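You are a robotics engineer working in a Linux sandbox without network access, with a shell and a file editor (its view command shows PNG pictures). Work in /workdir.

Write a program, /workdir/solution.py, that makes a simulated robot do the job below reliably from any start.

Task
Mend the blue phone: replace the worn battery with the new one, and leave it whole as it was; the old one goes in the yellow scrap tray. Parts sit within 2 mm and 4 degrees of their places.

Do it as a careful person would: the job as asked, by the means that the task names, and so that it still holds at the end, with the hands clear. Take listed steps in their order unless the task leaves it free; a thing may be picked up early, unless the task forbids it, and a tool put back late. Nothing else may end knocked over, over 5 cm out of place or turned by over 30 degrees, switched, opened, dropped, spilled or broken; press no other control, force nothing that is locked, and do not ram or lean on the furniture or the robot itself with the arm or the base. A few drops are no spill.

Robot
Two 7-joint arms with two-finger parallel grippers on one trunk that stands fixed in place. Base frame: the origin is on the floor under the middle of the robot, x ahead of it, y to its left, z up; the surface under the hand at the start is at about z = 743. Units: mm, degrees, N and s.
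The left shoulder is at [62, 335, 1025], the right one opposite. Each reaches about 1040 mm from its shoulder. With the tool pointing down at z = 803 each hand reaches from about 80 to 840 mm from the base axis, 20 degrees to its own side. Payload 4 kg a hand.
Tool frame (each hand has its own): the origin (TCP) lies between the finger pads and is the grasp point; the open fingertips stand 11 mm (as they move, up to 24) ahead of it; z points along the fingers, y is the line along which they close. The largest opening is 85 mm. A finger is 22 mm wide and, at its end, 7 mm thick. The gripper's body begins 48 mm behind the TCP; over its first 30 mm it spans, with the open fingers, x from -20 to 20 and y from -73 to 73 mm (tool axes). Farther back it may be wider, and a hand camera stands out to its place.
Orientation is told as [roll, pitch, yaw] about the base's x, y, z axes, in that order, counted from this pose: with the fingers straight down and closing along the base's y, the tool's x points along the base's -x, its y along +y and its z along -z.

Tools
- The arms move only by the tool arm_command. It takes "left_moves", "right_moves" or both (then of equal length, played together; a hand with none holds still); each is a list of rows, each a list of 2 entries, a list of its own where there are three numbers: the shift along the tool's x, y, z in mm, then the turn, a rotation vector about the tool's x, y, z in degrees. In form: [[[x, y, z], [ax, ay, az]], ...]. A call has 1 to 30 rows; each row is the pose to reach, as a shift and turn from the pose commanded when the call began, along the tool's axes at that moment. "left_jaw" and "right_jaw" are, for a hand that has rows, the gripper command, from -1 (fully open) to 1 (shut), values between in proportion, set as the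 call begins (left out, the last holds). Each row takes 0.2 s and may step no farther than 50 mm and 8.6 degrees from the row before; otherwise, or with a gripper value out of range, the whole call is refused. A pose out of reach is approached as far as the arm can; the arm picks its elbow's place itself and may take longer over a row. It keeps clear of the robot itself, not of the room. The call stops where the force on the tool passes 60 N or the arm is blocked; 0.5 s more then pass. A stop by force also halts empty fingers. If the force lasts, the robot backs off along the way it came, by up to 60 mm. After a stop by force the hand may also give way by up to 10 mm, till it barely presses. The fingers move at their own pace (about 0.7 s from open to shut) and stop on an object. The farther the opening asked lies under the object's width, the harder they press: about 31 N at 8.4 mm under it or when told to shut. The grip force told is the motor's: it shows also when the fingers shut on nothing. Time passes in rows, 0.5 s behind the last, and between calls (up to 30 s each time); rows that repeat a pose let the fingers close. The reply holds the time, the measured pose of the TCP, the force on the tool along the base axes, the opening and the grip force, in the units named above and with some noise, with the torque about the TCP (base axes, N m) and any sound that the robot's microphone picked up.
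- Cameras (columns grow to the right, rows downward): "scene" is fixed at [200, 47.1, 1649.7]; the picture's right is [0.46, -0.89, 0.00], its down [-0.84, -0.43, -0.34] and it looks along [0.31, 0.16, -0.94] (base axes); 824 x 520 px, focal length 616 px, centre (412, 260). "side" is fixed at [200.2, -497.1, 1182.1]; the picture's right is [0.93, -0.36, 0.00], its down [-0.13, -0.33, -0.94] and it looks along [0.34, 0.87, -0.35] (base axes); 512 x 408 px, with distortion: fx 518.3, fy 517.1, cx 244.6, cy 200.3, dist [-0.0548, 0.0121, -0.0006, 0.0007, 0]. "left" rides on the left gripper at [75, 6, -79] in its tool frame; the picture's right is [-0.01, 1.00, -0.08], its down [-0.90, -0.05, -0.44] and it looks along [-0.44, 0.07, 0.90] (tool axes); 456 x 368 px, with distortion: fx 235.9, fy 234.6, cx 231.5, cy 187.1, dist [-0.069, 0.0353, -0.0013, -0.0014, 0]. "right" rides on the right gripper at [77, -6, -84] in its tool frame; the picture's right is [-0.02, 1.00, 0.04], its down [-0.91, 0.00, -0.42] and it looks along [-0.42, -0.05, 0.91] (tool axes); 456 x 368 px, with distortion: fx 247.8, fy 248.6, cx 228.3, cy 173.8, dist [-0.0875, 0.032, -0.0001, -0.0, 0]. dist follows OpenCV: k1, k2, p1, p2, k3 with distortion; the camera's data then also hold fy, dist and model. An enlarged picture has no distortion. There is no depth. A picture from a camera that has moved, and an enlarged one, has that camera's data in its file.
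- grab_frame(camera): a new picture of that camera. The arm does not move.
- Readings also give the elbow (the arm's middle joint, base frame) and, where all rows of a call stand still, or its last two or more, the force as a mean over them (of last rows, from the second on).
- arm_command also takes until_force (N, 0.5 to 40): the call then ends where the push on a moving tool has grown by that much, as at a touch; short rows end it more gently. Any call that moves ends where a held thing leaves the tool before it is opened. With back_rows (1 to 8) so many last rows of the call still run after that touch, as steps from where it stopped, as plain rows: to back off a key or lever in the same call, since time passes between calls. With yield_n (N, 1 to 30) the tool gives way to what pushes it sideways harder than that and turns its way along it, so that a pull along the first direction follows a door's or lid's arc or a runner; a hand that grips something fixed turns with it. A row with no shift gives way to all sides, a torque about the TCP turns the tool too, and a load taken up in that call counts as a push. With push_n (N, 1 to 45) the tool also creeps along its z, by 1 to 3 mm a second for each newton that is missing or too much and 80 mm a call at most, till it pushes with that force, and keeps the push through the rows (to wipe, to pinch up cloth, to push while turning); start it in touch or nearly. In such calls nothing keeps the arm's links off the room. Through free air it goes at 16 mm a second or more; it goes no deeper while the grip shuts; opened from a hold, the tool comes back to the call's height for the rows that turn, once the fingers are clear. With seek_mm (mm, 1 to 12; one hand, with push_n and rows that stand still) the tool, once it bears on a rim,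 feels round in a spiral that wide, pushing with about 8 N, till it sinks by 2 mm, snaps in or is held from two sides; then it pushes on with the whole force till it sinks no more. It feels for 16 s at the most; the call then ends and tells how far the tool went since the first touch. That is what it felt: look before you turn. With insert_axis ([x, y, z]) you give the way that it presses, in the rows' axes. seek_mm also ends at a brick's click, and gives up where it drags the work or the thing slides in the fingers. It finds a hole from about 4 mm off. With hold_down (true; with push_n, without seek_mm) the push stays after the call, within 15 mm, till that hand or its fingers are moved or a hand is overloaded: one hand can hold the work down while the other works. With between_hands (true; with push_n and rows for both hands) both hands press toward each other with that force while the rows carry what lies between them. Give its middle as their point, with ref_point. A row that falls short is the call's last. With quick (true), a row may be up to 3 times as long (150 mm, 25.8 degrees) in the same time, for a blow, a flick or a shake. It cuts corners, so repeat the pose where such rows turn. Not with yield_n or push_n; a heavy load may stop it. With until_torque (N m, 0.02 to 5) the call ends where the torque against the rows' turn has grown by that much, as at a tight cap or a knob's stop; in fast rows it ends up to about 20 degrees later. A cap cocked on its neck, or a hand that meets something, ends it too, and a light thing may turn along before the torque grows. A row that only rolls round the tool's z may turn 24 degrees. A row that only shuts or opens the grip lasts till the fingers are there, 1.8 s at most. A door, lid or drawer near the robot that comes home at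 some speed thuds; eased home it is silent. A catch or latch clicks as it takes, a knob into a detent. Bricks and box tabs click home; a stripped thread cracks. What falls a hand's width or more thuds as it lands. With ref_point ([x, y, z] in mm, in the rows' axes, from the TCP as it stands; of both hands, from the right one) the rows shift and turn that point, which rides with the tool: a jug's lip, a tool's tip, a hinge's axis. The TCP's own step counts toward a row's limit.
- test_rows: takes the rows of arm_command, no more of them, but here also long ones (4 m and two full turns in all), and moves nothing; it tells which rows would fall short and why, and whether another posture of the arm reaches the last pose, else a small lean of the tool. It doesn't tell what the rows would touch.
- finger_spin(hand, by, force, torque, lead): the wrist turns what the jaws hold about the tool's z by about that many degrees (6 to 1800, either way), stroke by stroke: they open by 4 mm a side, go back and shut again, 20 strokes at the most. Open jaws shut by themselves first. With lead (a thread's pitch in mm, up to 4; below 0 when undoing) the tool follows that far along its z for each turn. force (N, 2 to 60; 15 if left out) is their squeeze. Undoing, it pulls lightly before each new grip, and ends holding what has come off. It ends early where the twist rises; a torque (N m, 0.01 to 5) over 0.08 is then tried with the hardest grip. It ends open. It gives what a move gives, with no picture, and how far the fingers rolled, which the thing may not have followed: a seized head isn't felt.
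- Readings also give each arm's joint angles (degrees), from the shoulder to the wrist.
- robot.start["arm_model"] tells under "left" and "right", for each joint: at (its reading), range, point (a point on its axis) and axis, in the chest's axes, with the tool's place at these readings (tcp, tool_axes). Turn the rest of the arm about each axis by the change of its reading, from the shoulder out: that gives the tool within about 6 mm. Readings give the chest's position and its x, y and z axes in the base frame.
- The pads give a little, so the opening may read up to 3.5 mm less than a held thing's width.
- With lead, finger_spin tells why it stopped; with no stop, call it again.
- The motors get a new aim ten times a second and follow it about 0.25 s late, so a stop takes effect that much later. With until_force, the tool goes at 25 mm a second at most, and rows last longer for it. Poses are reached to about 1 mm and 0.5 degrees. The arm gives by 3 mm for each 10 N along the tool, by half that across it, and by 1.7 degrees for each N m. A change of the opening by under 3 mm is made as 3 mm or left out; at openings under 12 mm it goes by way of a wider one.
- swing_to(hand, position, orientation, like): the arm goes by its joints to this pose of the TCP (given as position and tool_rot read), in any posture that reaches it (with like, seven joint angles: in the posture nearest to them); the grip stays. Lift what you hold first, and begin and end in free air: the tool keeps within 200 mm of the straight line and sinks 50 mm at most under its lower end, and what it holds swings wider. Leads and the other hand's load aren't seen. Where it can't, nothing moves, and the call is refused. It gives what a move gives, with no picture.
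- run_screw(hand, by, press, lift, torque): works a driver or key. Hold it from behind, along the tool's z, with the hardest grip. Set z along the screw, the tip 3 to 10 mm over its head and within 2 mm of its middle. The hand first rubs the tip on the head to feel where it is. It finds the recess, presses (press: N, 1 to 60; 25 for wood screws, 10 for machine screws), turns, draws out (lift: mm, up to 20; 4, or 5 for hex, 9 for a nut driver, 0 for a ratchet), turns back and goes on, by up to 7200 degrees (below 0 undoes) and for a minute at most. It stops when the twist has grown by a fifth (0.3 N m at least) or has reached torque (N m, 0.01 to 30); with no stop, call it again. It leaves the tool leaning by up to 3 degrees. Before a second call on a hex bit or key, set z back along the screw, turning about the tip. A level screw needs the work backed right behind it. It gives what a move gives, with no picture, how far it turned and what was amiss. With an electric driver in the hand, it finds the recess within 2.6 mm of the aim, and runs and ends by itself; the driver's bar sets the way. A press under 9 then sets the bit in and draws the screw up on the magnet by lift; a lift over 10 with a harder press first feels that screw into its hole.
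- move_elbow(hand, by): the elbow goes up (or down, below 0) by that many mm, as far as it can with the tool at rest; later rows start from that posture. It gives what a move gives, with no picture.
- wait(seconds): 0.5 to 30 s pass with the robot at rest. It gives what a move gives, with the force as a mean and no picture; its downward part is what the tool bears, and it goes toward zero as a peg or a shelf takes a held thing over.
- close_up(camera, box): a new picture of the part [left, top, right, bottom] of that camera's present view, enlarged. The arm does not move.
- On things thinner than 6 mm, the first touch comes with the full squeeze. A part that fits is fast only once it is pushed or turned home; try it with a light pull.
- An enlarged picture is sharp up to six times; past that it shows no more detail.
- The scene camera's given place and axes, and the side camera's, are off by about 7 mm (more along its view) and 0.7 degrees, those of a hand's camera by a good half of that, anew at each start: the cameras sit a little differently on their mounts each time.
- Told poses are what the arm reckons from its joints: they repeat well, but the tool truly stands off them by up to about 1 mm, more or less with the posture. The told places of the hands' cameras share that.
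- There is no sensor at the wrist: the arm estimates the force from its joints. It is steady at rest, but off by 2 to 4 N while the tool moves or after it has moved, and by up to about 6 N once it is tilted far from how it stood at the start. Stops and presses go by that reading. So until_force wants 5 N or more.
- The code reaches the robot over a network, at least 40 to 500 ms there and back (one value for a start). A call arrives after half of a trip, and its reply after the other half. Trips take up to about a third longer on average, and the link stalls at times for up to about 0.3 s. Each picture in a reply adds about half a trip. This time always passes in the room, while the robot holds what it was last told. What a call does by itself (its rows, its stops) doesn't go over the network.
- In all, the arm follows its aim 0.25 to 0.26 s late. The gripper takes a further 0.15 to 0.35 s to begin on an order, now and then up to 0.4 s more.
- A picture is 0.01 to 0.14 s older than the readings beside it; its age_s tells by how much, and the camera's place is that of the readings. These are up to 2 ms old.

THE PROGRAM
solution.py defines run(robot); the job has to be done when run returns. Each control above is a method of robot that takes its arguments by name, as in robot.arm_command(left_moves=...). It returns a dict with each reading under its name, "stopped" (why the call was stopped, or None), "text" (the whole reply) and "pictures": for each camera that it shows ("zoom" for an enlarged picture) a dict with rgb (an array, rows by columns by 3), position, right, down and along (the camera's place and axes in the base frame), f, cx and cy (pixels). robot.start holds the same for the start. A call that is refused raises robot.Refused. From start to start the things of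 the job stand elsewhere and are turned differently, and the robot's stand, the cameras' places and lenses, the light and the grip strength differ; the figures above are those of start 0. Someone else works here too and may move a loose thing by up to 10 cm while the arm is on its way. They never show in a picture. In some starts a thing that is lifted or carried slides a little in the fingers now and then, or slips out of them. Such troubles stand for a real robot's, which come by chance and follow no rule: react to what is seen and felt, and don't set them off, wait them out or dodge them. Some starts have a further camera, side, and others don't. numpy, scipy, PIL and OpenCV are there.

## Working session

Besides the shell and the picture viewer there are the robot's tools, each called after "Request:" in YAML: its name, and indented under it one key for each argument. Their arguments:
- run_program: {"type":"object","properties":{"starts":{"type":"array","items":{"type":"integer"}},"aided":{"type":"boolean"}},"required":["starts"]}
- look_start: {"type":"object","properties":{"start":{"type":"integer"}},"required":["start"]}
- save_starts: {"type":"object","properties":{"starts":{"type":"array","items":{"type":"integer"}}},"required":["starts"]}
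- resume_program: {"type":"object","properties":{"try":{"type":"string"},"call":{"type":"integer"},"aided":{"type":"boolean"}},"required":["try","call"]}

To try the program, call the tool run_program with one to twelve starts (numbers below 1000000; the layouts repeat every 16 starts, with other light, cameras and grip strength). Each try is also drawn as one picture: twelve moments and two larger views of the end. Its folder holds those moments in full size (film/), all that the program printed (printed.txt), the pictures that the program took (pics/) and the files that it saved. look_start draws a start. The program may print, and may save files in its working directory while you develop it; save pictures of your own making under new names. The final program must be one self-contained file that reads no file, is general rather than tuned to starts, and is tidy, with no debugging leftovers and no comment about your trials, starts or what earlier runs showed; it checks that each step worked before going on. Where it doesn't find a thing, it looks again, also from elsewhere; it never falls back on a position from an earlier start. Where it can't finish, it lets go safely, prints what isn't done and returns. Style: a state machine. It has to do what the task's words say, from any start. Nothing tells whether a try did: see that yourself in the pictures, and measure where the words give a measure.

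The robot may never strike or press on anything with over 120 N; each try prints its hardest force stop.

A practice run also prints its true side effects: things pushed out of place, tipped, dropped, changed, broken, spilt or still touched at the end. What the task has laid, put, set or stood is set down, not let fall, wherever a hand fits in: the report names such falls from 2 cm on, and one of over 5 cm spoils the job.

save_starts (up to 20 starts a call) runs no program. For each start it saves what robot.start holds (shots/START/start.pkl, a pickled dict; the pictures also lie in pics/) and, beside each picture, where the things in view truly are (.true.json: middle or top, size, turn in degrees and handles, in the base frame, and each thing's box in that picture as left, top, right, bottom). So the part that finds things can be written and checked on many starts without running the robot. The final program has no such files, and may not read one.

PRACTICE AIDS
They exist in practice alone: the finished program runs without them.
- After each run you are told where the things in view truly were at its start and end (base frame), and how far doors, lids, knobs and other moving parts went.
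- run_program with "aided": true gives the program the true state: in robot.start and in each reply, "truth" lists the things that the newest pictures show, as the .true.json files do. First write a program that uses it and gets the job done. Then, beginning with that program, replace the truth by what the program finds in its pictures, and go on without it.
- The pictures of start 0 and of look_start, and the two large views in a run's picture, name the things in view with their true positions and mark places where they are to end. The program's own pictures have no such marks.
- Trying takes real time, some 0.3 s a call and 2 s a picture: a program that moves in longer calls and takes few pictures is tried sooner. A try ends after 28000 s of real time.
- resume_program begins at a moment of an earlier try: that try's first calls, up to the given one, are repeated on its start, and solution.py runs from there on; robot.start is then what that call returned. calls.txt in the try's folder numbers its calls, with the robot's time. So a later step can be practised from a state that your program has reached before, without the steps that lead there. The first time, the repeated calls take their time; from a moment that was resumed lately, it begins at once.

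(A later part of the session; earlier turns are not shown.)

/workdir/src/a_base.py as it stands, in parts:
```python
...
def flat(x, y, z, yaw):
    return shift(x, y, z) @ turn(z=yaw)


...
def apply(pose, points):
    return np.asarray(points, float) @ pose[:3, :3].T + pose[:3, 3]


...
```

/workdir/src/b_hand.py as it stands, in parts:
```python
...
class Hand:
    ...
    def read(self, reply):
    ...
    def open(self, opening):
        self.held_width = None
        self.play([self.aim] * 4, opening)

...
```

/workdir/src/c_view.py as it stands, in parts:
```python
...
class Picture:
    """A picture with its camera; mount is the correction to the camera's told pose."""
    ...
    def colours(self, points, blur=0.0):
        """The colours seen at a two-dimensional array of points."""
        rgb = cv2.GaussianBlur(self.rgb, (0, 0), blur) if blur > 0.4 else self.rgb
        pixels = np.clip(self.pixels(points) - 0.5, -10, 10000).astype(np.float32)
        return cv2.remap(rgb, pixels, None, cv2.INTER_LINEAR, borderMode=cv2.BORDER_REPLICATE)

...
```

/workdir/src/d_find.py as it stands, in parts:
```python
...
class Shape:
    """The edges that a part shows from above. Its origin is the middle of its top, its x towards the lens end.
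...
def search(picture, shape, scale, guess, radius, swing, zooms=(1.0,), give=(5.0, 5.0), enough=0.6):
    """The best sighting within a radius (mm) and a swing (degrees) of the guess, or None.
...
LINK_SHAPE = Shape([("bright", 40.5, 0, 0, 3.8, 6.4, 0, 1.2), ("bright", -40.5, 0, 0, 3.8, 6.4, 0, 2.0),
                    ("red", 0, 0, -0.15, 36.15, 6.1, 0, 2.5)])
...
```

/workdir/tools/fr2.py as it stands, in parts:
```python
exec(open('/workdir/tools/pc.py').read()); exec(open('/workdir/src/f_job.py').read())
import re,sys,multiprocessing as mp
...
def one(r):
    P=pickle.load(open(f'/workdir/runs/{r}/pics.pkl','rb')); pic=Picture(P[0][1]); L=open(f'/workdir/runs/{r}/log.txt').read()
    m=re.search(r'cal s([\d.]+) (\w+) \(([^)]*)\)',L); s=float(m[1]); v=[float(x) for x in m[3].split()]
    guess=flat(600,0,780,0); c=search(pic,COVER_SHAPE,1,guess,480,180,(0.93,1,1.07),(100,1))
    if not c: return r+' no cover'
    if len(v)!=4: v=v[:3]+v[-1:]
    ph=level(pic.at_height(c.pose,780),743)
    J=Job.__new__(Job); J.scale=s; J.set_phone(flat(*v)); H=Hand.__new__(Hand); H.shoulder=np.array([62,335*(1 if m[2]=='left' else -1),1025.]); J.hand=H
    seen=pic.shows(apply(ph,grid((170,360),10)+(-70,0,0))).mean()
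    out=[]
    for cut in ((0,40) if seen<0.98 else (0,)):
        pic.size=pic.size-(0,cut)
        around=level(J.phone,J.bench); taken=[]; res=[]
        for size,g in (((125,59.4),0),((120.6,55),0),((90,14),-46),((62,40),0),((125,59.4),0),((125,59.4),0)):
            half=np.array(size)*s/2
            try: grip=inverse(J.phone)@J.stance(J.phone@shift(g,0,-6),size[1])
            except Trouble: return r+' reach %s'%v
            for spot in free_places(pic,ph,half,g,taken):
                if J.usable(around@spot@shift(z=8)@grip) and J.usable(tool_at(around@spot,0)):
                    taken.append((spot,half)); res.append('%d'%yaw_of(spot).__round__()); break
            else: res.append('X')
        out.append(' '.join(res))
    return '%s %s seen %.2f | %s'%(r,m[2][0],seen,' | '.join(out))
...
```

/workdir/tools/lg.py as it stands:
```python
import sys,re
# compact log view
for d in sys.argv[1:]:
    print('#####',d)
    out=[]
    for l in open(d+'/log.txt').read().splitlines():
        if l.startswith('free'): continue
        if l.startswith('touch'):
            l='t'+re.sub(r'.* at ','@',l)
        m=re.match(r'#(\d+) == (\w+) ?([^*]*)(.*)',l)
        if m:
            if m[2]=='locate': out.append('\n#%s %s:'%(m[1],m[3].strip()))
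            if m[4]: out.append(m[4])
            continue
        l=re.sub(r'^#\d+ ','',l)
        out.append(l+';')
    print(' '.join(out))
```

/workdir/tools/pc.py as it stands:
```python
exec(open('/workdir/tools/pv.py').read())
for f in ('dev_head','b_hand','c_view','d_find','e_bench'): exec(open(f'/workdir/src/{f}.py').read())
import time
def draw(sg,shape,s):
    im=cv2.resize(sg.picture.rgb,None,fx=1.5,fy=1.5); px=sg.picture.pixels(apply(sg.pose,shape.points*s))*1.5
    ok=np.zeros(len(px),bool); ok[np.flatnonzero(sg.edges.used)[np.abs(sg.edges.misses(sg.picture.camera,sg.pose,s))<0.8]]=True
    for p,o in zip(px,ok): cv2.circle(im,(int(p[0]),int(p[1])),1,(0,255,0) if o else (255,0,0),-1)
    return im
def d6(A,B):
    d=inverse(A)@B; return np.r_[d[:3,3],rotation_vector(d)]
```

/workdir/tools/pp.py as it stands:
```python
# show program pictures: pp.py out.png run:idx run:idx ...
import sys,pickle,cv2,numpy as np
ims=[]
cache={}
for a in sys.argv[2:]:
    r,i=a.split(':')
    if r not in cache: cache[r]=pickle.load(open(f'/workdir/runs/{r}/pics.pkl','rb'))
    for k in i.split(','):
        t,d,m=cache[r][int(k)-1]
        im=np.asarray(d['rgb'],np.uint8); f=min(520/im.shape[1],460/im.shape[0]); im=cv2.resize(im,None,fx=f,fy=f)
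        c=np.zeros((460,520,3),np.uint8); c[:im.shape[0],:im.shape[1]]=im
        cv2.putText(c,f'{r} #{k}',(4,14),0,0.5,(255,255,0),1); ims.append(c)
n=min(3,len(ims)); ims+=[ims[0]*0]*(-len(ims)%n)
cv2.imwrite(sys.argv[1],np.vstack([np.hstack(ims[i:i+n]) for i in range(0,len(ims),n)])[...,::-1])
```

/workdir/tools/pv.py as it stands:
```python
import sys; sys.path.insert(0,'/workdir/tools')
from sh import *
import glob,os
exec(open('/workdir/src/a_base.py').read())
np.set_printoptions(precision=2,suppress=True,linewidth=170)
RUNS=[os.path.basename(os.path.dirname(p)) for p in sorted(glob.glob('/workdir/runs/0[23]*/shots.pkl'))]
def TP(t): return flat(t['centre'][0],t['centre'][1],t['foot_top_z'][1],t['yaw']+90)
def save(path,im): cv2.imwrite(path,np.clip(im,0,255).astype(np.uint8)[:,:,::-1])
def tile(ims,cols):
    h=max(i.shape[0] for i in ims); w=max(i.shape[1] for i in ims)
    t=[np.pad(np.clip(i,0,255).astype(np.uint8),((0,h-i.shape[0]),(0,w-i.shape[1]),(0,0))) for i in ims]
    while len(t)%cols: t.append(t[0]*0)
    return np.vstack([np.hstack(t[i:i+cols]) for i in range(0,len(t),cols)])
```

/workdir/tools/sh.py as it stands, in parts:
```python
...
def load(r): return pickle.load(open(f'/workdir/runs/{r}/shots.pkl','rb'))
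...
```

Request:
run_program:
  starts: [120,124,125,126,127,128,129,130,131,132,133,134]

```text
start 120: the program ran to its end; ended at 810 s after 688 calls; force stops 0; side effects: none; picture: runs/045_start120/film.png
truly, at the start (base frame, mm): new battery middle [786.0, -45.0, 750.0], turned -120.0 degrees; phone chassis middle [697.0, 68.0, 763.0], turned -78.0 degrees; blue back cover middle [697.0, 68.0, 767.0], turned -78.0 degrees; scrap top [601.0, -116.0, 738.0], turned -46.0 degrees; yellow scrap tray middle [601.0, -116.0, 747.0], turned -46.0 degrees; blue parts board middle [619.0, 241.0, 737.0], turned 60.0 degrees; small battery board middle [785.0, -78.0, 740.0], turned -96.0 degrees; white keymat middle [635.0, 494.0, 750.0], turned -32.0 degrees; silver arrow pad middle [567.0, 532.0, 750.0], turned -32.0 degrees; clear screen lens middle [669.0, 547.0, 748.0], turned -32.0 degrees; blue cleaning caddy middle [774.0, -414.0, 754.0], turned -77.0 degrees; wide parts board middle [604.0, 588.0, 740.0], turned -32.0 degrees
truly, at the end (base frame, mm): new battery middle [687.0, 66.0, 765.0], turned -78.0 degrees; phone chassis middle [697.0, 68.0, 763.0], turned -78.0 degrees; black inner frame middle [697.0, 69.0, 766.0], turned -78.0 degrees; blue back cover middle [697.0, 68.0, 767.0], turned -78.0 degrees; worn battery middle [601.0, -115.0, 740.0], turned -46.0 degrees; scrap top [601.0, -116.0, 738.0], turned -46.0 degrees; yellow scrap tray middle [601.0, -116.0, 747.0], turned -46.0 degrees; blue parts board middle [625.0, 237.0, 737.0], turned 61.0 degrees; small battery board middle [785.0, -78.0, 740.0], turned -96.0 degrees; leaflet middle [927.0, 149.0, 862.0], turned -69.0 degrees
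The battery is replaced, the phone is closed and the worn battery lies in the tray.

start 124: the program ran to its end; ended at 747 s after 696 calls; force stops 0; side effects: none; picture: runs/045_start124/film.png
truly, at the start (base frame, mm): new battery middle [451.0, -148.0, 760.0], turned -62.0 degrees; phone chassis middle [578.0, -65.0, 774.0], turned -95.0 degrees; blue back cover middle [578.0, -65.0, 778.0], turned -95.0 degrees; scrap top [604.0, -232.0, 748.0], turned -87.0 degrees; small battery board middle [465.0, -177.0, 751.0], turned -59.0 degrees; yellow scrap tray middle [604.0, -232.0, 756.0], turned -87.0 degrees; blue parts board middle [589.0, 132.0, 747.0], turned -140.0 degrees; blue cleaning caddy middle [476.0, -543.0, 764.0], turned -95.0 degrees; white keymat middle [541.0, 388.0, 760.0], turned -99.0 degrees; clear screen lens middle [607.0, 378.0, 758.0], turned -99.0 degrees
truly, at the end (base frame, mm): new battery middle [568.0, -64.0, 776.0], turned -95.0 degrees; phone chassis middle [578.0, -65.0, 774.0], turned -95.0 degrees; amber flex link middle [567.0, -64.0, 777.0], turned -97.0 degrees; black inner frame middle [578.0, -65.0, 777.0], turned -95.0 degrees; blue back cover middle [578.0, -65.0, 778.0], turned -95.0 degrees; worn battery middle [606.0, -231.0, 751.0], turned -118.0 degrees; scrap top [604.0, -232.0, 748.0], turned -87.0 degrees; small battery board middle [465.0, -177.0, 751.0], turned -59.0 degrees; blue parts board middle [591.0, 130.0, 747.0], turned -139.0 degrees; yellow scrap tray middle [604.0, -232.0, 756.0], turned -87.0 degrees; blue cleaning caddy middle [476.0, -543.0, 764.0], turned -95.0 degrees; leaflet middle [841.0, -95.0, 867.0], turned -92.0 degrees; white spray bottle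 middle [615.0, -711.0, 797.0], turned -95.0 degrees
The battery is replaced, the phone is closed and the worn battery lies in the tray.

start 125: the program ran to its end; ended at 705 s after 660 calls; force stops 0; side effects: none; picture: runs/045_start125/film.png
truly, at the start (base frame, mm): new battery middle [525.0, -65.0, 765.0], turned 118.0 degrees; phone chassis middle [638.0, 53.0, 779.0], turned -89.0 degrees; blue back cover middle [638.0, 53.0, 782.0], turned -89.0 degrees; scrap top [661.0, -100.0, 753.0], turned -88.0 degrees; small battery board middle [536.0, -97.0, 756.0], turned -79.0 degrees; blue parts board middle [604.0, 258.0, 752.0], turned -114.0 degrees; yellow scrap tray middle [661.0, -100.0, 762.0], turned -88.0 degrees
truly, at the end (base frame, mm): new battery middle [628.0, 52.0, 780.0], turned -89.0 degrees; phone chassis middle [638.0, 53.0, 779.0], turned -89.0 degrees; amber flex link middle [628.0, 53.0, 781.0], turned -89.0 degrees; blue back cover middle [638.0, 53.0, 782.0], turned -89.0 degrees; worn battery middle [660.0, -101.0, 756.0], turned -89.0 degrees; scrap top [661.0, -100.0, 753.0], turned -88.0 degrees; small battery board middle [536.0, -97.0, 756.0], turned -79.0 degrees; yellow scrap tray middle [661.0, -100.0, 762.0], turned -88.0 degrees; blue parts board middle [604.0, 258.0, 752.0], turned -114.0 degrees; blue cleaning caddy middle [597.0, -460.0, 769.0], turned -65.0 degrees; leaflet middle [895.0, 17.0, 884.0], turned -95.0 degrees
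The battery is replaced, the phone is closed and the worn battery lies in the tray.

start 126: the program ran to its end; ended at 824 s after 738 calls; force stops 0; side effects: none; picture: runs/045_start126/film.png
truly, at the start (base frame, mm): new battery middle [546.0, 208.0, 762.0], turned 93.0 degrees; phone chassis middle [698.0, 283.0, 774.0], turned -78.0 degrees; blue back cover middle [698.0, 283.0, 777.0], turned -78.0 degrees; scrap top [768.0, 156.0, 751.0], turned -95.0 degrees; blue parts board middle [626.0, 511.0, 750.0], turned -112.0 degrees; small display middle [619.0, 697.0, 762.0], turned -120.0 degrees; clear screen lens middle [562.0, 731.0, 762.0], turned -120.0 degrees; white keymat middle [505.0, 764.0, 763.0], turned -120.0 degrees; small battery board middle [558.0, 173.0, 753.0], turned -68.0 degrees; red front cover middle [626.0, 782.0, 757.0], turned -120.0 degrees; wide parts board middle [600.0, 795.0, 754.0], turned -120.0 degrees; silver arrow pad middle [540.0, 832.0, 763.0], turned -120.0 degrees
truly, at the end (base frame, mm): new battery middle [689.0, 282.0, 775.0], turned -78.0 degrees; phone chassis middle [698.0, 283.0, 774.0], turned -78.0 degrees; amber flex link middle [689.0, 282.0, 776.0], turned -79.0 degrees; blue back cover middle [698.0, 283.0, 777.0], turned -78.0 degrees; worn battery middle [768.0, 154.0, 753.0], turned -95.0 degrees; scrap top [769.0, 156.0, 751.0], turned -95.0 degrees; small battery board middle [558.0, 173.0, 753.0], turned -68.0 degrees; yellow scrap tray middle [769.0, 156.0, 760.0], turned -95.0 degrees; blue parts board middle [626.0, 511.0, 750.0], turned -112.0 degrees; leaflet middle [920.0, 453.0, 882.0], turned -73.0 degrees
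insert: the part is not between the fingers
The battery is replaced, the phone is closed and the worn battery lies in the tray.

start 127: the program ran to its end; ended at 1007 s after 711 calls; force stops 0; side effects: none; picture: runs/045_start127/film.png
truly, at the start (base frame, mm): new battery middle [659.0, 88.0, 750.0], turned -39.0 degrees; phone chassis middle [627.0, 175.0, 764.0], turned -87.0 degrees; blue back cover middle [627.0, 175.0, 767.0], turned -87.0 degrees; scrap top [479.0, 131.0, 739.0], turned -94.0 degrees; blue parts board middle [553.0, 335.0, 739.0], turned -73.0 degrees; small battery board middle [669.0, 53.0, 742.0], turned -69.0 degrees; yellow scrap tray middle [479.0, 131.0, 748.0], turned -94.0 degrees; blue cleaning caddy middle [590.0, -323.0, 757.0], turned -83.0 degrees; white keymat middle [578.0, 589.0, 751.0], turned -75.0 degrees; clear screen lens middle [641.0, 606.0, 750.0], turned -75.0 degrees; silver arrow pad middle [554.0, 664.0, 751.0], turned -75.0 degrees
truly, at the end (base frame, mm): new battery middle [617.0, 175.0, 765.0], turned -87.0 degrees; phone chassis middle [627.0, 175.0, 764.0], turned -87.0 degrees; amber flex link middle [617.0, 175.0, 766.0], turned -88.0 degrees; black inner frame middle [627.0, 175.0, 766.0], turned -88.0 degrees; blue back cover middle [627.0, 175.0, 767.0], turned -88.0 degrees; worn battery middle [478.0, 130.0, 742.0], turned -94.0 degrees; scrap top [480.0, 131.0, 739.0], turned -94.0 degrees; yellow scrap tray middle [480.0, 131.0, 748.0], turned -94.0 degrees; blue parts board middle [553.0, 335.0, 739.0], turned -73.0 degrees; small battery board middle [669.0, 53.0, 742.0], turned -69.0 degrees; blue cleaning caddy middle [590.0, -323.0, 757.0],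 turned -83.0 degrees; leaflet middle [884.0, 165.0, 873.0], turned -89.0 degrees
The battery is replaced, the phone is closed and the worn battery lies in the tray.

start 128: the program ran to its end; ended at 961 s after 663 calls; force stops 0; side effects: none; picture: runs/045_start128/film.png
truly, at the start (base frame, mm): new battery middle [437.0, 132.0, 758.0], turned 69.0 degrees; phone chassis middle [539.0, 270.0, 772.0], turned -80.0 degrees; blue back cover middle [539.0, 270.0, 775.0], turned -80.0 degrees; scrap top [616.0, 161.0, 747.0], turned -86.0 degrees; blue parts board middle [556.0, 450.0, 746.0], turned -113.0 degrees; white keymat middle [452.0, 712.0, 759.0], turned -56.0 degrees; clear screen lens middle [506.0, 748.0, 757.0], turned -56.0 degrees; small battery board middle [427.0, 98.0, 750.0], turned -116.0 degrees; small display middle [560.0, 785.0, 757.0], turned -56.0 degrees; silver arrow pad middle [407.0, 771.0, 759.0], turned -56.0 degrees; wide parts board middle [465.0, 808.0, 749.0], turned -56.0 degrees; red front cover middle [488.0, 826.0, 753.0], turned -56.0 degrees; yellow scrap tray middle [616.0, 161.0, 756.0], turned -86.0 degrees; green main board middle [449.0, 884.0, 757.0], turned -56.0 degrees; blue cleaning caddy middle [546.0, -221.0, 765.0], turned -76.0 degrees
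truly, at the end (base frame, mm): new battery middle [529.0, 268.0, 773.0], turned -80.0 degrees; phone chassis middle [539.0, 270.0, 772.0], turned -80.0 degrees; amber flex link middle [529.0, 268.0, 775.0], turned -80.0 degrees; black inner frame middle [539.0, 270.0, 775.0], turned -80.0 degrees; blue back cover middle [539.0, 270.0, 775.0], turned -80.0 degrees; worn battery middle [616.0, 160.0, 750.0], turned 94.0 degrees; scrap top [616.0, 161.0, 747.0], turned -86.0 degrees; small battery board middle [427.0, 98.0, 750.0], turned -116.0 degrees; yellow scrap tray middle [616.0, 161.0, 756.0], turned -86.0 degrees; blue parts board middle [556.0, 450.0, 746.0], turned -113.0 degrees; leaflet middle [792.0, 199.0, 866.0], turned -82.0 degrees; blue cleaning caddy middle [546.0, -221.0, 765.0], turned -76.0 degrees
The battery is replaced, the phone is closed and the worn battery lies in the tray.

start 129: the program ran to its end; ended at 994 s after 700 calls; force stops 0; side effects: none; picture: runs/045_start129/film.png
truly, at the start (base frame, mm): new battery middle [435.0, 90.0, 762.0], turned -83.0 degrees; phone chassis middle [595.0, 164.0, 774.0], turned -88.0 degrees; blue back cover middle [595.0, 164.0, 778.0], turned -88.0 degrees; scrap top [637.0, 5.0, 750.0], turned -98.0 degrees; blue parts board middle [562.0, 360.0, 750.0], turned -89.0 degrees; white keymat middle [501.0, 590.0, 763.0], turned -73.0 degrees; clear screen lens middle [565.0, 609.0, 761.0], turned -73.0 degrees; small display middle [628.0, 629.0, 761.0], turned -73.0 degrees; silver arrow pad middle [474.0, 665.0, 763.0], turned -73.0 degrees; wide parts board middle [542.0, 684.0, 753.0], turned -73.0 degrees; red front cover middle [569.0, 694.0, 757.0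], turned -73.0 degrees; small battery board middle [426.0, 56.0, 753.0], turned -99.0 degrees; yellow scrap tray middle [637.0, 5.0, 759.0], turned -98.0 degrees; leaflet middle [830.0, 180.0, 884.0], turned -92.0 degrees; green main board middle [547.0, 766.0, 761.0], turned -73.0 degrees; blue cleaning caddy middle [553.0, -323.0, 767.0], turned -88.0 degrees
truly, at the end (base frame, mm): new battery middle [585.0, 163.0, 776.0], turned -88.0 degrees; phone chassis middle [595.0, 164.0, 774.0], turned -88.0 degrees; amber flex link middle [585.0, 463.0, 754.0], turned 92.0 degrees; black inner frame middle [586.0, 398.0, 756.0], turned -88.0 degrees; blue back cover middle [590.0, 314.0, 757.0], turned -88.0 degrees; worn battery middle [636.0, 4.0, 753.0], turned 82.0 degrees; scrap top [637.0, 5.0, 751.0], turned -98.0 degrees; small battery board middle [426.0, 56.0, 753.0], turned -99.0 degrees; blue parts board middle [562.0, 360.0, 750.0], turned -89.0 degrees; yellow scrap tray middle [637.0, 5.0, 759.0], turned -98.0 degrees; blue cleaning caddy middle [553.0, -323.0, 767.0], turned -88.0 degrees; leaflet middle [830.0, 180.0, 884.0], turned -92.0 degrees; white spray bottle middle [686.0, -514.0, 799.0], turned -81.0 degrees
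looking for the flex link
locate: the flex link is not to be found
looking for the flex link
locate: the flex link is not to be found
looking for the flex link
locate: the flex link is not to be found
looking for the flex link
locate: the flex link is not to be found
looking for the flex link
locate: the flex link is not to be found
looking for the flex link
locate: the flex link is not to be found
looking for the flex link
locate: the flex link is not to be found
looking for the flex link
locate: the flex link is not to be found
looking for the flex link
locate: the flex link is not to be found
looking for the flex link
locate: the flex link is not to be found
looking for the flex link
locate: the flex link is not to be found
looking for the flex link
locate: the flex link is not to be found
Not done: flex link to the seat, inner frame to the seat, back cover to the seat

start 130: the program ran to its end; ended at 1295 s after 970 calls; force stops 0; side effects: none; picture: runs/045_start130/film.png
truly, at the start (base frame, mm): new battery middle [465.0, -47.0, 752.0], turned 111.0 degrees; phone chassis middle [570.0, 108.0, 765.0], turned -90.0 degrees; blue back cover middle [570.0, 108.0, 768.0], turned -90.0 degrees; scrap top [621.0, -27.0, 740.0], turned -78.0 degrees; blue parts board middle [545.0, 346.0, 739.0], turned -56.0 degrees; small battery board middle [471.0, -84.0, 743.0], turned -77.0 degrees; blue cleaning caddy middle [471.0, -368.0, 755.0], turned -90.0 degrees; yellow scrap tray middle [621.0, -27.0, 748.0], turned -78.0 degrees; leaflet middle [806.0, 185.0, 871.0], turned -92.0 degrees
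truly, at the end (base frame, mm): new battery middle [560.0, 108.0, 766.0], turned -90.0 degrees; phone chassis middle [570.0, 108.0, 765.0], turned -90.0 degrees; amber flex link middle [459.0, 194.0, 738.0], turned 136.0 degrees; black inner frame middle [501.0, 373.0, 745.0], turned -60.0 degrees; blue back cover middle [556.0, 302.0, 746.0], turned -60.0 degrees; worn battery middle [627.0, -11.0, 742.0], turned 107.0 degrees; scrap top [623.0, -28.0, 740.0], turned -79.0 degrees; small battery board middle [471.0, -84.0, 743.0], turned -77.0 degrees; yellow scrap tray middle [623.0, -28.0, 748.0], turned -79.0 degrees; blue parts board middle [545.0, 346.0, 739.0], turned -56.0 degrees; blue cleaning caddy middle [471.0, -368.0, 755.0], turned -90.0 degrees; white spray bottle middle [661.0, -529.0, 792.0], turned -90.0 degrees; leaflet middle [806.0, 185.0, 871.0], turned -92.0 degrees; small wooden rack middle [631.0, -597.0, 775.0], turned -90.0 degrees
scrap: the part is not between the fingers
looking for the worn battery
lift: the part is not between the fingers
lift: the part is not between the fingers
looking for the flex link
locate: the flex link is not to be found
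looking for the flex link
locate: the flex link is not to be found
looking for the flex link
locate: the flex link is not to be found
looking for the flex link
locate: the flex link is not to be found
looking for the flex link
locate: the flex link is not to be found
looking for the flex link
locate: the flex link is not to be found
looking for the flex link
locate: the flex link is not to be found
looking for the flex link
locate: the flex link is not to be found
looking for the flex link
locate: the flex link is not to be found
looking for the flex link
locate: the flex link is not to be found
Not done: flex link to the seat, inner frame to the seat, back cover to the seat

start 131: the program ran to its end; ended at 946 s after 866 calls; force stops 0; side effects: none; picture: runs/045_start131/film.png
truly, at the start (base frame, mm): new battery middle [540.0, -77.0, 751.0], turned 110.0 degrees; phone chassis middle [657.0, 61.0, 766.0], turned -82.0 degrees; blue back cover middle [657.0, 61.0, 769.0], turned -82.0 degrees; scrap top [730.0, -50.0, 738.0], turned -66.0 degrees; small battery board middle [543.0, -107.0, 742.0], turned -80.0 degrees; blue cleaning caddy middle [641.0, -429.0, 754.0], turned -82.0 degrees; yellow scrap tray middle [730.0, -50.0, 747.0], turned -66.0 degrees; blue parts board middle [608.0, 288.0, 738.0], turned -70.0 degrees
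truly, at the end (base frame, mm): new battery middle [647.0, 60.0, 767.0], turned -82.0 degrees; phone chassis middle [657.0, 61.0, 766.0], turned -82.0 degrees; amber flex link middle [646.0, 60.0, 769.0], turned -82.0 degrees; blue back cover middle [657.0, 61.0, 769.0], turned -83.0 degrees; worn battery middle [732.0, -48.0, 741.0], turned -96.0 degrees; scrap top [730.0, -50.0, 738.0], turned -66.0 degrees; small battery board middle [543.0, -107.0, 742.0], turned -80.0 degrees; yellow scrap tray middle [730.0, -50.0, 747.0], turned -66.0 degrees; blue parts board middle [608.0, 288.0, 738.0], turned -70.0 degrees; leaflet middle [874.0, 146.0, 858.0], turned -78.0 degrees; blue cleaning caddy middle [641.0, -429.0, 754.0], turned -82.0 degrees
lift: the part is not between the fingers
locate: the phone has shifted in its holder
pick: the part is not between the fingers
The battery is replaced, the phone is closed and the worn battery lies in the tray.

start 132: the program ran to its end; ended at 721 s after 683 calls; force stops 0; side effects: none; picture: runs/045_start132/film.png
truly, at the start (base frame, mm): new battery middle [575.0, -181.0, 746.0], turned 87.0 degrees; phone chassis middle [573.0, 4.0, 759.0], turned -96.0 degrees; blue back cover middle [573.0, 4.0, 763.0], turned -96.0 degrees; scrap top [440.0, -118.0, 735.0], turned 94.0 degrees; blue parts board middle [582.0, 226.0, 735.0], turned -64.0 degrees; yellow scrap tray middle [440.0, -118.0, 744.0], turned 94.0 degrees; small battery board middle [582.0, -150.0, 738.0], turned 67.0 degrees; leaflet middle [810.0, 15.0, 869.0], turned -91.0 degrees; blue cleaning caddy middle [478.0, -482.0, 750.0], turned -81.0 degrees
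truly, at the end (base frame, mm): new battery middle [564.0, 5.0, 761.0], turned -96.0 degrees; phone chassis middle [573.0, 4.0, 759.0], turned -96.0 degrees; amber flex link middle [564.0, 5.0, 762.0], turned -97.0 degrees; black inner frame middle [573.0, 4.0, 762.0], turned -96.0 degrees; blue back cover middle [573.0, 4.0, 763.0], turned -96.0 degrees; worn battery middle [441.0, -117.0, 738.0], turned -86.0 degrees; scrap top [441.0, -118.0, 735.0], turned 94.0 degrees; yellow scrap tray middle [441.0, -118.0, 744.0], turned 94.0 degrees; small battery board middle [582.0, -150.0, 738.0], turned 67.0 degrees; blue parts board middle [582.0, 226.0, 735.0], turned -64.0 degrees; blue cleaning caddy middle [478.0, -482.0, 750.0], turned -81.0 degrees; white spray bottle middle [603.0, -643.0, 789.0], turned -96.0 degrees; leaflet middle [810.0, 15.0, 869.0], turned -91.0 degrees; small wooden rack middle [568.0, -704.0, 769.0], turned -96.0 degrees
The battery is replaced, the phone is closed and the worn battery lies in the tray.

start 133: the program ran to its end; ended at 748 s after 655 calls; force stops 0; side effects: none; picture: runs/045_start133/film.png
truly, at the start (base frame, mm): new battery middle [617.0, 18.0, 749.0], turned -94.0 degrees; phone chassis middle [558.0, 120.0, 762.0], turned -91.0 degrees; blue back cover middle [558.0, 120.0, 766.0], turned -91.0 degrees; scrap top [463.0, -33.0, 737.0], turned -82.0 degrees; blue parts board middle [488.0, 311.0, 736.0], turned -112.0 degrees; yellow scrap tray middle [463.0, -33.0, 745.0], turned -82.0 degrees; small display middle [541.0, 546.0, 748.0], turned -121.0 degrees; clear screen lens middle [487.0, 579.0, 748.0], turned -121.0 degrees; small battery board middle [612.0, -12.0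, 740.0], turned -103.0 degrees; blue cleaning caddy middle [516.0, -371.0, 752.0], turned -78.0 degrees; white keymat middle [432.0, 612.0, 749.0], turned -121.0 degrees; red front cover middle [551.0, 631.0, 744.0], turned -121.0 degrees; wide parts board middle [526.0, 644.0, 739.0], turned -121.0 degrees; silver arrow pad middle [469.0, 680.0, 749.0], turned -121.0 degrees; leaflet middle [815.0, 104.0, 860.0], turned -96.0 degrees; green main board middle [589.0, 694.0, 747.0], turned -121.0 degrees
truly, at the end (base frame, mm): new battery middle [547.0, 120.0, 764.0], turned -91.0 degrees; phone chassis middle [558.0, 120.0, 762.0], turned -91.0 degrees; amber flex link middle [548.0, 120.0, 765.0], turned -92.0 degrees; blue back cover middle [558.0, 120.0, 766.0], turned -91.0 degrees; worn battery middle [464.0, -31.0, 740.0], turned -82.0 degrees; scrap top [463.0, -32.0, 737.0], turned -82.0 degrees; yellow scrap tray middle [463.0, -32.0, 745.0], turned -82.0 degrees; blue parts board middle [488.0, 311.0, 736.0], turned -112.0 degrees; small battery board middle [612.0, -12.0, 740.0], turned -103.0 degrees; blue cleaning caddy middle [516.0, -371.0, 752.0], turned -78.0 degrees; white spray bottle middle [642.0, -521.0, 789.0], turned -91.0 degrees; small wooden rack middle [612.0, -586.0, 771.0], turned -91.0 degrees; yellow dust brush middle [640.0, -653.0, 793.0], turned -91.0 degrees; leaflet middle [815.0, 104.0, 860.0], turned -96.0 degrees
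The battery is replaced, the phone is closed and the worn battery lies in the tray.

start 134: the program ran to its end; ended at 751 s after 670 calls; force stops 0; side effects: none; picture: runs/045_start134/film.png
truly, at the start (base frame, mm): new battery middle [478.0, 132.0, 759.0], turned -119.0 degrees; phone chassis middle [579.0, 258.0, 771.0], turned -79.0 degrees; blue back cover middle [579.0, 258.0, 775.0], turned -79.0 degrees; scrap top [652.0, 98.0, 749.0], turned -93.0 degrees; small display middle [532.0, 682.0, 759.0], turned -100.0 degrees; blue parts board middle [567.0, 463.0, 748.0], turned -125.0 degrees; clear screen lens middle [466.0, 693.0, 759.0], turned -100.0 degrees; white keymat middle [399.0, 705.0, 761.0], turned -100.0 degrees; small battery board middle [466.0, 97.0, 751.0], turned -106.0 degrees; red front cover middle [508.0, 763.0, 755.0], turned -100.0 degrees; wide parts board middle [479.0, 766.0, 751.0], turned -100.0 degrees; silver arrow pad middle [408.0, 780.0, 761.0], turned -100.0 degrees; green main board middle [521.0, 834.0, 759.0], turned -100.0 degrees; yellow scrap tray middle [652.0, 98.0, 757.0], turned -93.0 degrees; blue cleaning caddy middle [606.0, -255.0, 765.0], turned -59.0 degrees
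truly, at the end (base frame, mm): new battery middle [570.0, 256.0, 773.0], turned -79.0 degrees; phone chassis middle [579.0, 258.0, 771.0], turned -79.0 degrees; black inner frame middle [579.0, 258.0, 774.0], turned -79.0 degrees; blue back cover middle [579.0, 258.0, 775.0], turned -79.0 degrees; worn battery middle [652.0, 98.0, 751.0], turned 86.0 degrees; scrap top [652.0, 98.0, 749.0], turned -93.0 degrees; small battery board middle [466.0, 97.0, 751.0], turned -106.0 degrees; yellow scrap tray middle [652.0, 98.0, 757.0], turned -93.0 degrees; blue parts board middle [567.0, 463.0, 748.0], turned -125.0 degrees; leaflet middle [833.0, 223.0, 880.0], turned -81.0 degrees
The battery is replaced, the phone is closed and the worn battery lies in the tray.
```

```bash
cd /workdir && cp -r src keep/src_045; python3 tools/lg.py runs/045_start129 runs/045_start130 | grep "link>\|####" | sed 's/search None;/-/g' | cut -c1-330 | awk '!/not to be found/ || n++%12==0';  python3 tools/lg.py runs/045_start131 | grep -B1 -A1 TROUBLE | cut -c1-420
```

```text
##### runs/045_start129
#16 flex link>bench: seat (-.1 -.1 .1 0 0 0); t@-0.1 F6; grip 0.1 59N; lever F6 *pop; held (-.6 -.5 0 -.9 1.4 -.5); rest 1.00 (.5 .1 -.2 .1); t@5.8 F6; released None; 
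#38 flex link>seat: - - - - - TROUBLE the flex link is not to be found; 
##### runs/045_start130
#17 flex link>bench: seat (-.1 -.1 .3 0 0 0); t@0.0 F6; grip -0.0 66N; lever F4 *pop; held (-.6 -.2 -.5 -1.0 .9 -.6); rest 1.00 (.4 0 .3 0); t@0.9 F8; released (0 -.1 -.8 .1 .1 -.1); 
#39 flex link>seat: t@-1.1 F7; grip -0.0 18N; TROUBLE the part is not between the fingers; 
#40 flex link>seat: t@-0.6 F8; grip -0.0 19N; TROUBLE the part is not between the fingers; 
#42 flex link>seat: search 0.77 (-109.8 86.9 -46.2 -11.4 33.1 45.6); search 0.77 (-105.7 79.5 -58.3 -29.3 28.6 36.9); search 0.77 (-108.9 89.1 -43.6 -4.5 19.5 48.0); search 0.76 (-77.2 115.2 -169.4 -3.4 13.1 45.7); search 0.75 (-112.9 57.7 -13.9 -7.8 6.5 52.4); TROUBLE the flex link is not to be found; 
#16 flex link>bench: seat (.1 .2 -.1 0 0 0); t@-0.1 F6; grip 0.2 39N; lever F5 *pop; held (-.5 0 -.2 .1 .7 0); rest 1.00 (.4 -.1 .3 0); t@-0.1 F8; released (.2 0 .3 0 -.1 -.1); 
#21 worn battery>tray: tray (3.0 -2.0 0 180.0) [45. 58.]; seat (.3 .3 .3 0 0 0); t@-0.5 F7; grip 0.2 39N; lever F4; TROUBLE the part is not between the fingers; 
#23 worn battery>tray: tray (2.0 2.0 0 180.0) [46. 58.]; seat (.7 1.7 1.1 2.7 -.1 -1.1); TROUBLE the phone has shifted in its holder; 
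#26 phone>holder: grip -2.5 2N *pop; TROUBLE the part is not between the fingers; 
#27 phone>holder: grip 0.3 18N; held (37.2 -.1 .5 1.2 0 .7); t@2.8 F7; insert (.5 -.2 2.8 .2 -.2 .1); released (0 0 -.5 1.0 -.1 -.7); sits (.6 -.1 2.3 0 0 -.4); t@-2.2 F7; press F53 (0 0 -.2 0) *snap; sits (.7 .1 .3 0 0 -.5); 
```

```bash
cd /workdir && python3 tools/pp.py /tmp/a.png 045_start129:39,40 045_start130:40,41,43,44; python3 tools/lg.py runs/045_start131 | sed -n '9,10p' | cut -c1-420
```

```text
#27 phone>holder: grip 0.3 18N; held (37.2 -.1 .5 1.2 0 .7); t@2.8 F7; insert (.5 -.2 2.8 .2 -.2 .1); released (0 0 -.5 1.0 -.1 -.7); sits (.6 -.1 2.3 0 0 -.4); t@-2.2 F7; press F53 (0 0 -.2 0) *snap; sits (.7 .1 .3 0 0 -.5); 
#34 worn battery>tray: tray (2.0 2.0 0 180.0) [46. 58.]; seat (.4 .2 .2 0 0 -.5); t@-0.3 F5; grip 0.2 37N; lever F4; held (-1.2 -.4 -.8 0 -.2 -.3); rest 1.00 (.1 -.2 .3 .1); yellow 1.00 0.00; t@0.1 F5; released (-.4 -.6 -8.3 0 15.1 -.4); 
```

View /tmp/a.png

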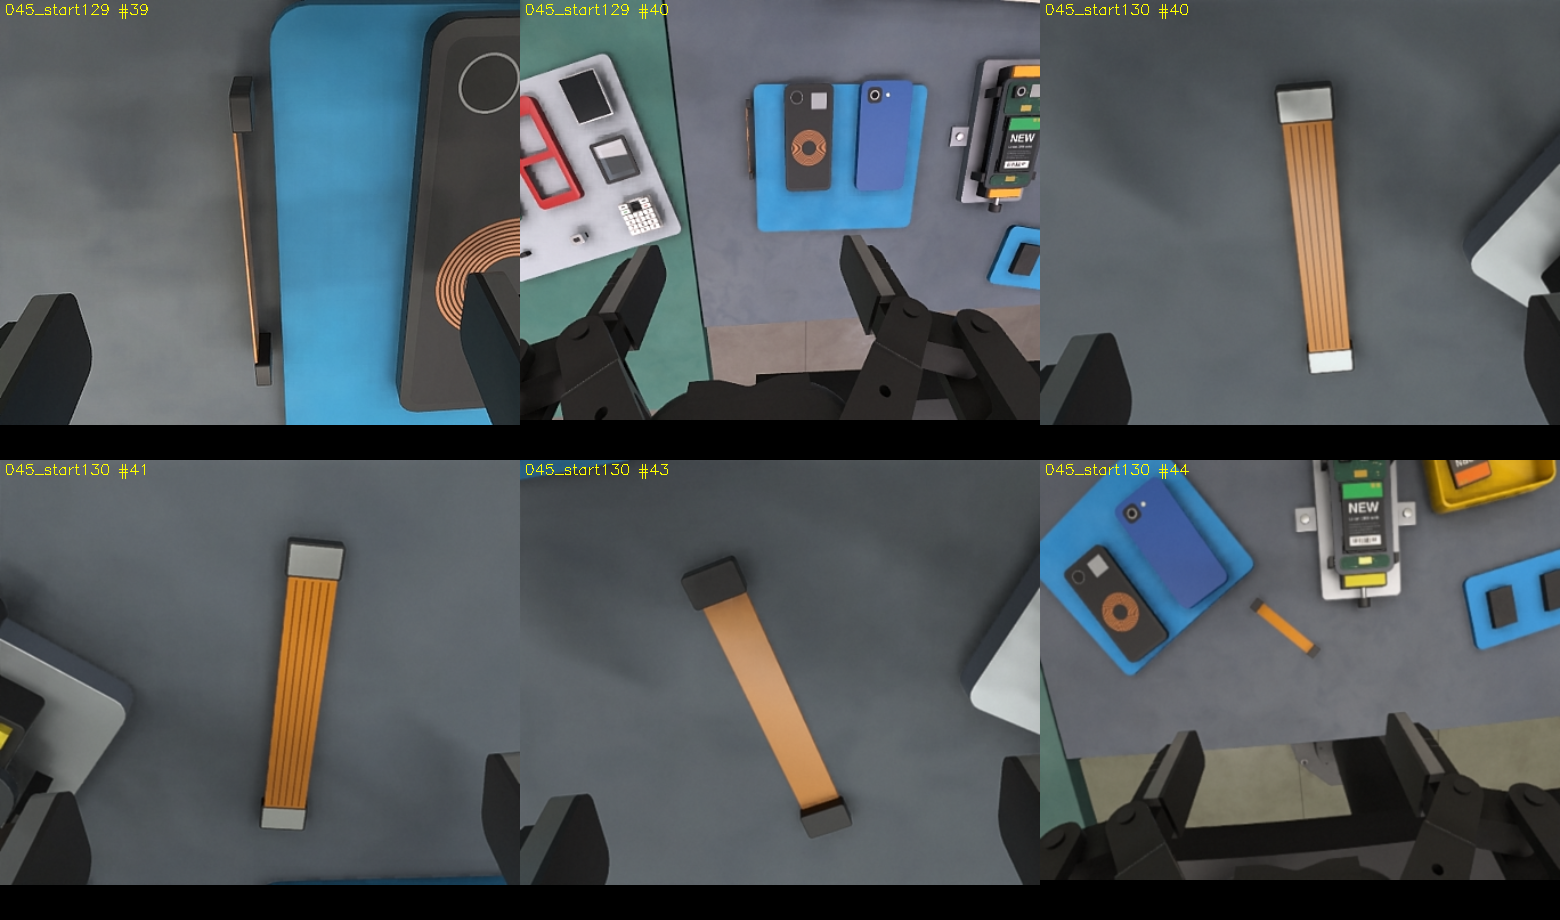

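```bash
cd /workdir && cat > tools/cap.py <<'EOF'
exec(open('/workdir/tools/pc.py').read())
import re,multiprocessing as mp
STRIP=Shape([("red",0,0,0,36.15,6.1,0,2.0)])
def one(r):
    P=pickle.load(open(f'/workdir/runs/{r}/pics.pkl','rb')); L=open(f'/workdir/runs/{r}/log.txt').read()
    m=re.search(r'cal s([\d.]+) (\w+) \(([^)]*)\)',L); s=float(m[1]); out=[]
    ks=[int(k) for k in re.findall(r'#(\d+) == (?:locate|fasten|insert) flex link',L)][:5]
    for k in ks:
        pic=Picture(P[k][1],P[k][2]); c=pic.camera
        d=c[:3,:3]@np.r_[(pic.size/2-pic.centre)/pic.focal,1]; yaw=np.degrees(np.arctan2(c[1,0],c[0,0]))+90
        g=flat(*(c[:3,3]+d*(-115/d[2])),yaw)
        a=search(pic,LINK_SHAPE,s,g,25,10,(0.88,0.94,1,1.06,1.12),(30,15),0.3)
        if not a: out.append('--'); continue
        col=pic.colours(apply(a.pose,[np.array([[0,0,0],[40.5,0,0],[-40.5,0,0]])*s]),1.0)[0]
        out.append('%.2f:%.2f/%.2f'%(a.support,col[1,2]/col[0,0],col[2,2]/col[0,0]))
    return r[9:]+' '+' '.join(out).replace('0.','.')
R=[p.split('/')[-2] for p in sorted(glob.glob('/workdir/runs/03[689]*/pics.pkl')+glob.glob('/workdir/runs/045*/pics.pkl'))]
with mp.Pool(2) as pool:
    for l in pool.imap(one,R): print(l)
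EOF
OMP_NUM_THREADS=1 timeout 570 python3 tools/cap.py
```

```text
100 .92:.76/1.20 1.00:.88/1.18 .99:1.66/1.19 1.00:.81/1.24 1.00:.82/1.24
101 .92:.87/1.14 1.00:.89/1.25 1.00:1.35/.75 1.00:1.02/1.14
102 .92:.79/1.14 1.00:.96/1.16 .95:1.68/.70 1.00:.84/1.18
103 .92:.86/1.25 -- 1.00:1.01/1.34 1.00:.98/.89 1.00:1.13/.91
12 .92:.82/1.35 .98:.74/1.47 1.00:2.22/1.40 1.00:.77/1.37
13 .92:.95/1.19 1.00:.91/1.20 1.00:1.46/.98 1.00:.95/1.20
15 .92:.92/1.36 1.00:.60/1.37 .95:1.32/.76 1.00:.97/1.39 1.00:.97/1.36
8 .92:.79/1.15 1.00:.88/1.28 1.00:.31/1.36 1.00:.80/1.21
104 .92:.78/1.27 1.00:.81/1.42 1.00:1.30/1.28 1.00:.81/1.34
105 .92:.89/1.29 1.00:1.03/1.68 .96:.63/1.25 1.00:.87/1.29
106 .92:.84/1.18 1.00:.82/1.14 .97:1.49/.90 .99:.91/1.29 .99:.91/1.28
107 .92:1.00/1.30 1.00:.90/1.29 .95:1.75/.64 1.00:1.05/1.23
108 .92:.76/1.30 .99:.59/1.24 1.00:1.16/1.12 1.00:.79/1.31
109 .92:.80/1.06 1.00:.76/1.21 1.00:1.50/1.06 1.00:.81/1.08
110 .92:.93/1.26 1.00:.81/1.40 .97:1.31/.92 1.00:.92/1.28
111 .92:1.07/1.25 1.00:.93/1.19 .98:1.16/.78 1.00:1.06/1.21
112 .92:.83/1.29 .99:.96/1.49 .98:1.97/.94 1.00:.88/1.26
113 .92:.81/1.17 1.00:.94/1.18 .96:1.19/.79 1.00:1.00/1.15 1.00:.98/1.15
114 .92:.79/1.21 1.00:.85/1.20 .98:1.20/1.03 1.00:.78/1.18
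115 .92:.80/1.44 .82:.91/1.41 1.00:.81/1.45 .98:1.44/1.38 1.00:.75/1.33
116 .92:.86/1.23 1.00:.88/1.16 1.00:1.28/.94 1.00:.87/1.21
117 .92:.90/1.20 1.00:.83/1.38 .98:1.53/.80 1.00:.79/1.20
118 .92:.74/1.00 1.00:.80/.98 .95:1.12/.62 1.00:.75/1.02
119 .92:.78/1.18 1.00:1.02/1.25 .98:1.28/1.21 1.00:.78/1.21
120 
121 .92:.72/1.09 1.00:.73/1.35 .96:1.76/.95 1.00:.70/1.10
122 .92:.53/1.22 1.00:.68/1.14 1.00:1.66/1.27 1.00:.57/1.25
123 .92:1.03/1.26 .99:1.08/1.73 .86:1.45/.28 1.00:1.09/1.25
120 .92:.77/1.56 .98:.77/1.54 .98:1.95/1.22 1.00:.76/1.56
124 .92:.91/1.35 .99:.76/1.39 1.00:2.17/1.16 1.00:.98/1.37
125 .92:.71/1.28 1.00:.53/1.24 .98:1.12/1.19 1.00:.69/1.28
126 .92:.96/1.19 1.00:.80/1.18 .96:1.19/.69 1.00:.92/1.15
127 .92:.84/1.11 1.00:.89/1.15 1.00:1.33/.97 1.00:.91/1.12
128 .92:.67/1.10 .99:.85/1.45 .98:1.22/.99 1.00:.73/1.16
129 .92:.84/1.27 .51:.82/.28 .52:.86/.26 .53:.90/1.24 .51:.82/.27
130 .92:.83/1.23 1.00:.78/1.28 1.00:.87/.85 .53:.37/.36 .67:.29/.40
131 .92:.85/1.18 1.00:.92/1.20 .98:1.18/.99 1.00:.82/1.23
132 .92:.97/1.28 1.00:.94/1.31 1.00:1.74/1.18 1.00:.98/1.30
133 .92:.72/1.19 1.00:.58/1.29 .97:1.53/1.03 1.00:.70/1.19
134 .92:.88/1.25 .99:.92/1.25 .96:1.19/.61 1.00:.87/1.25
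```

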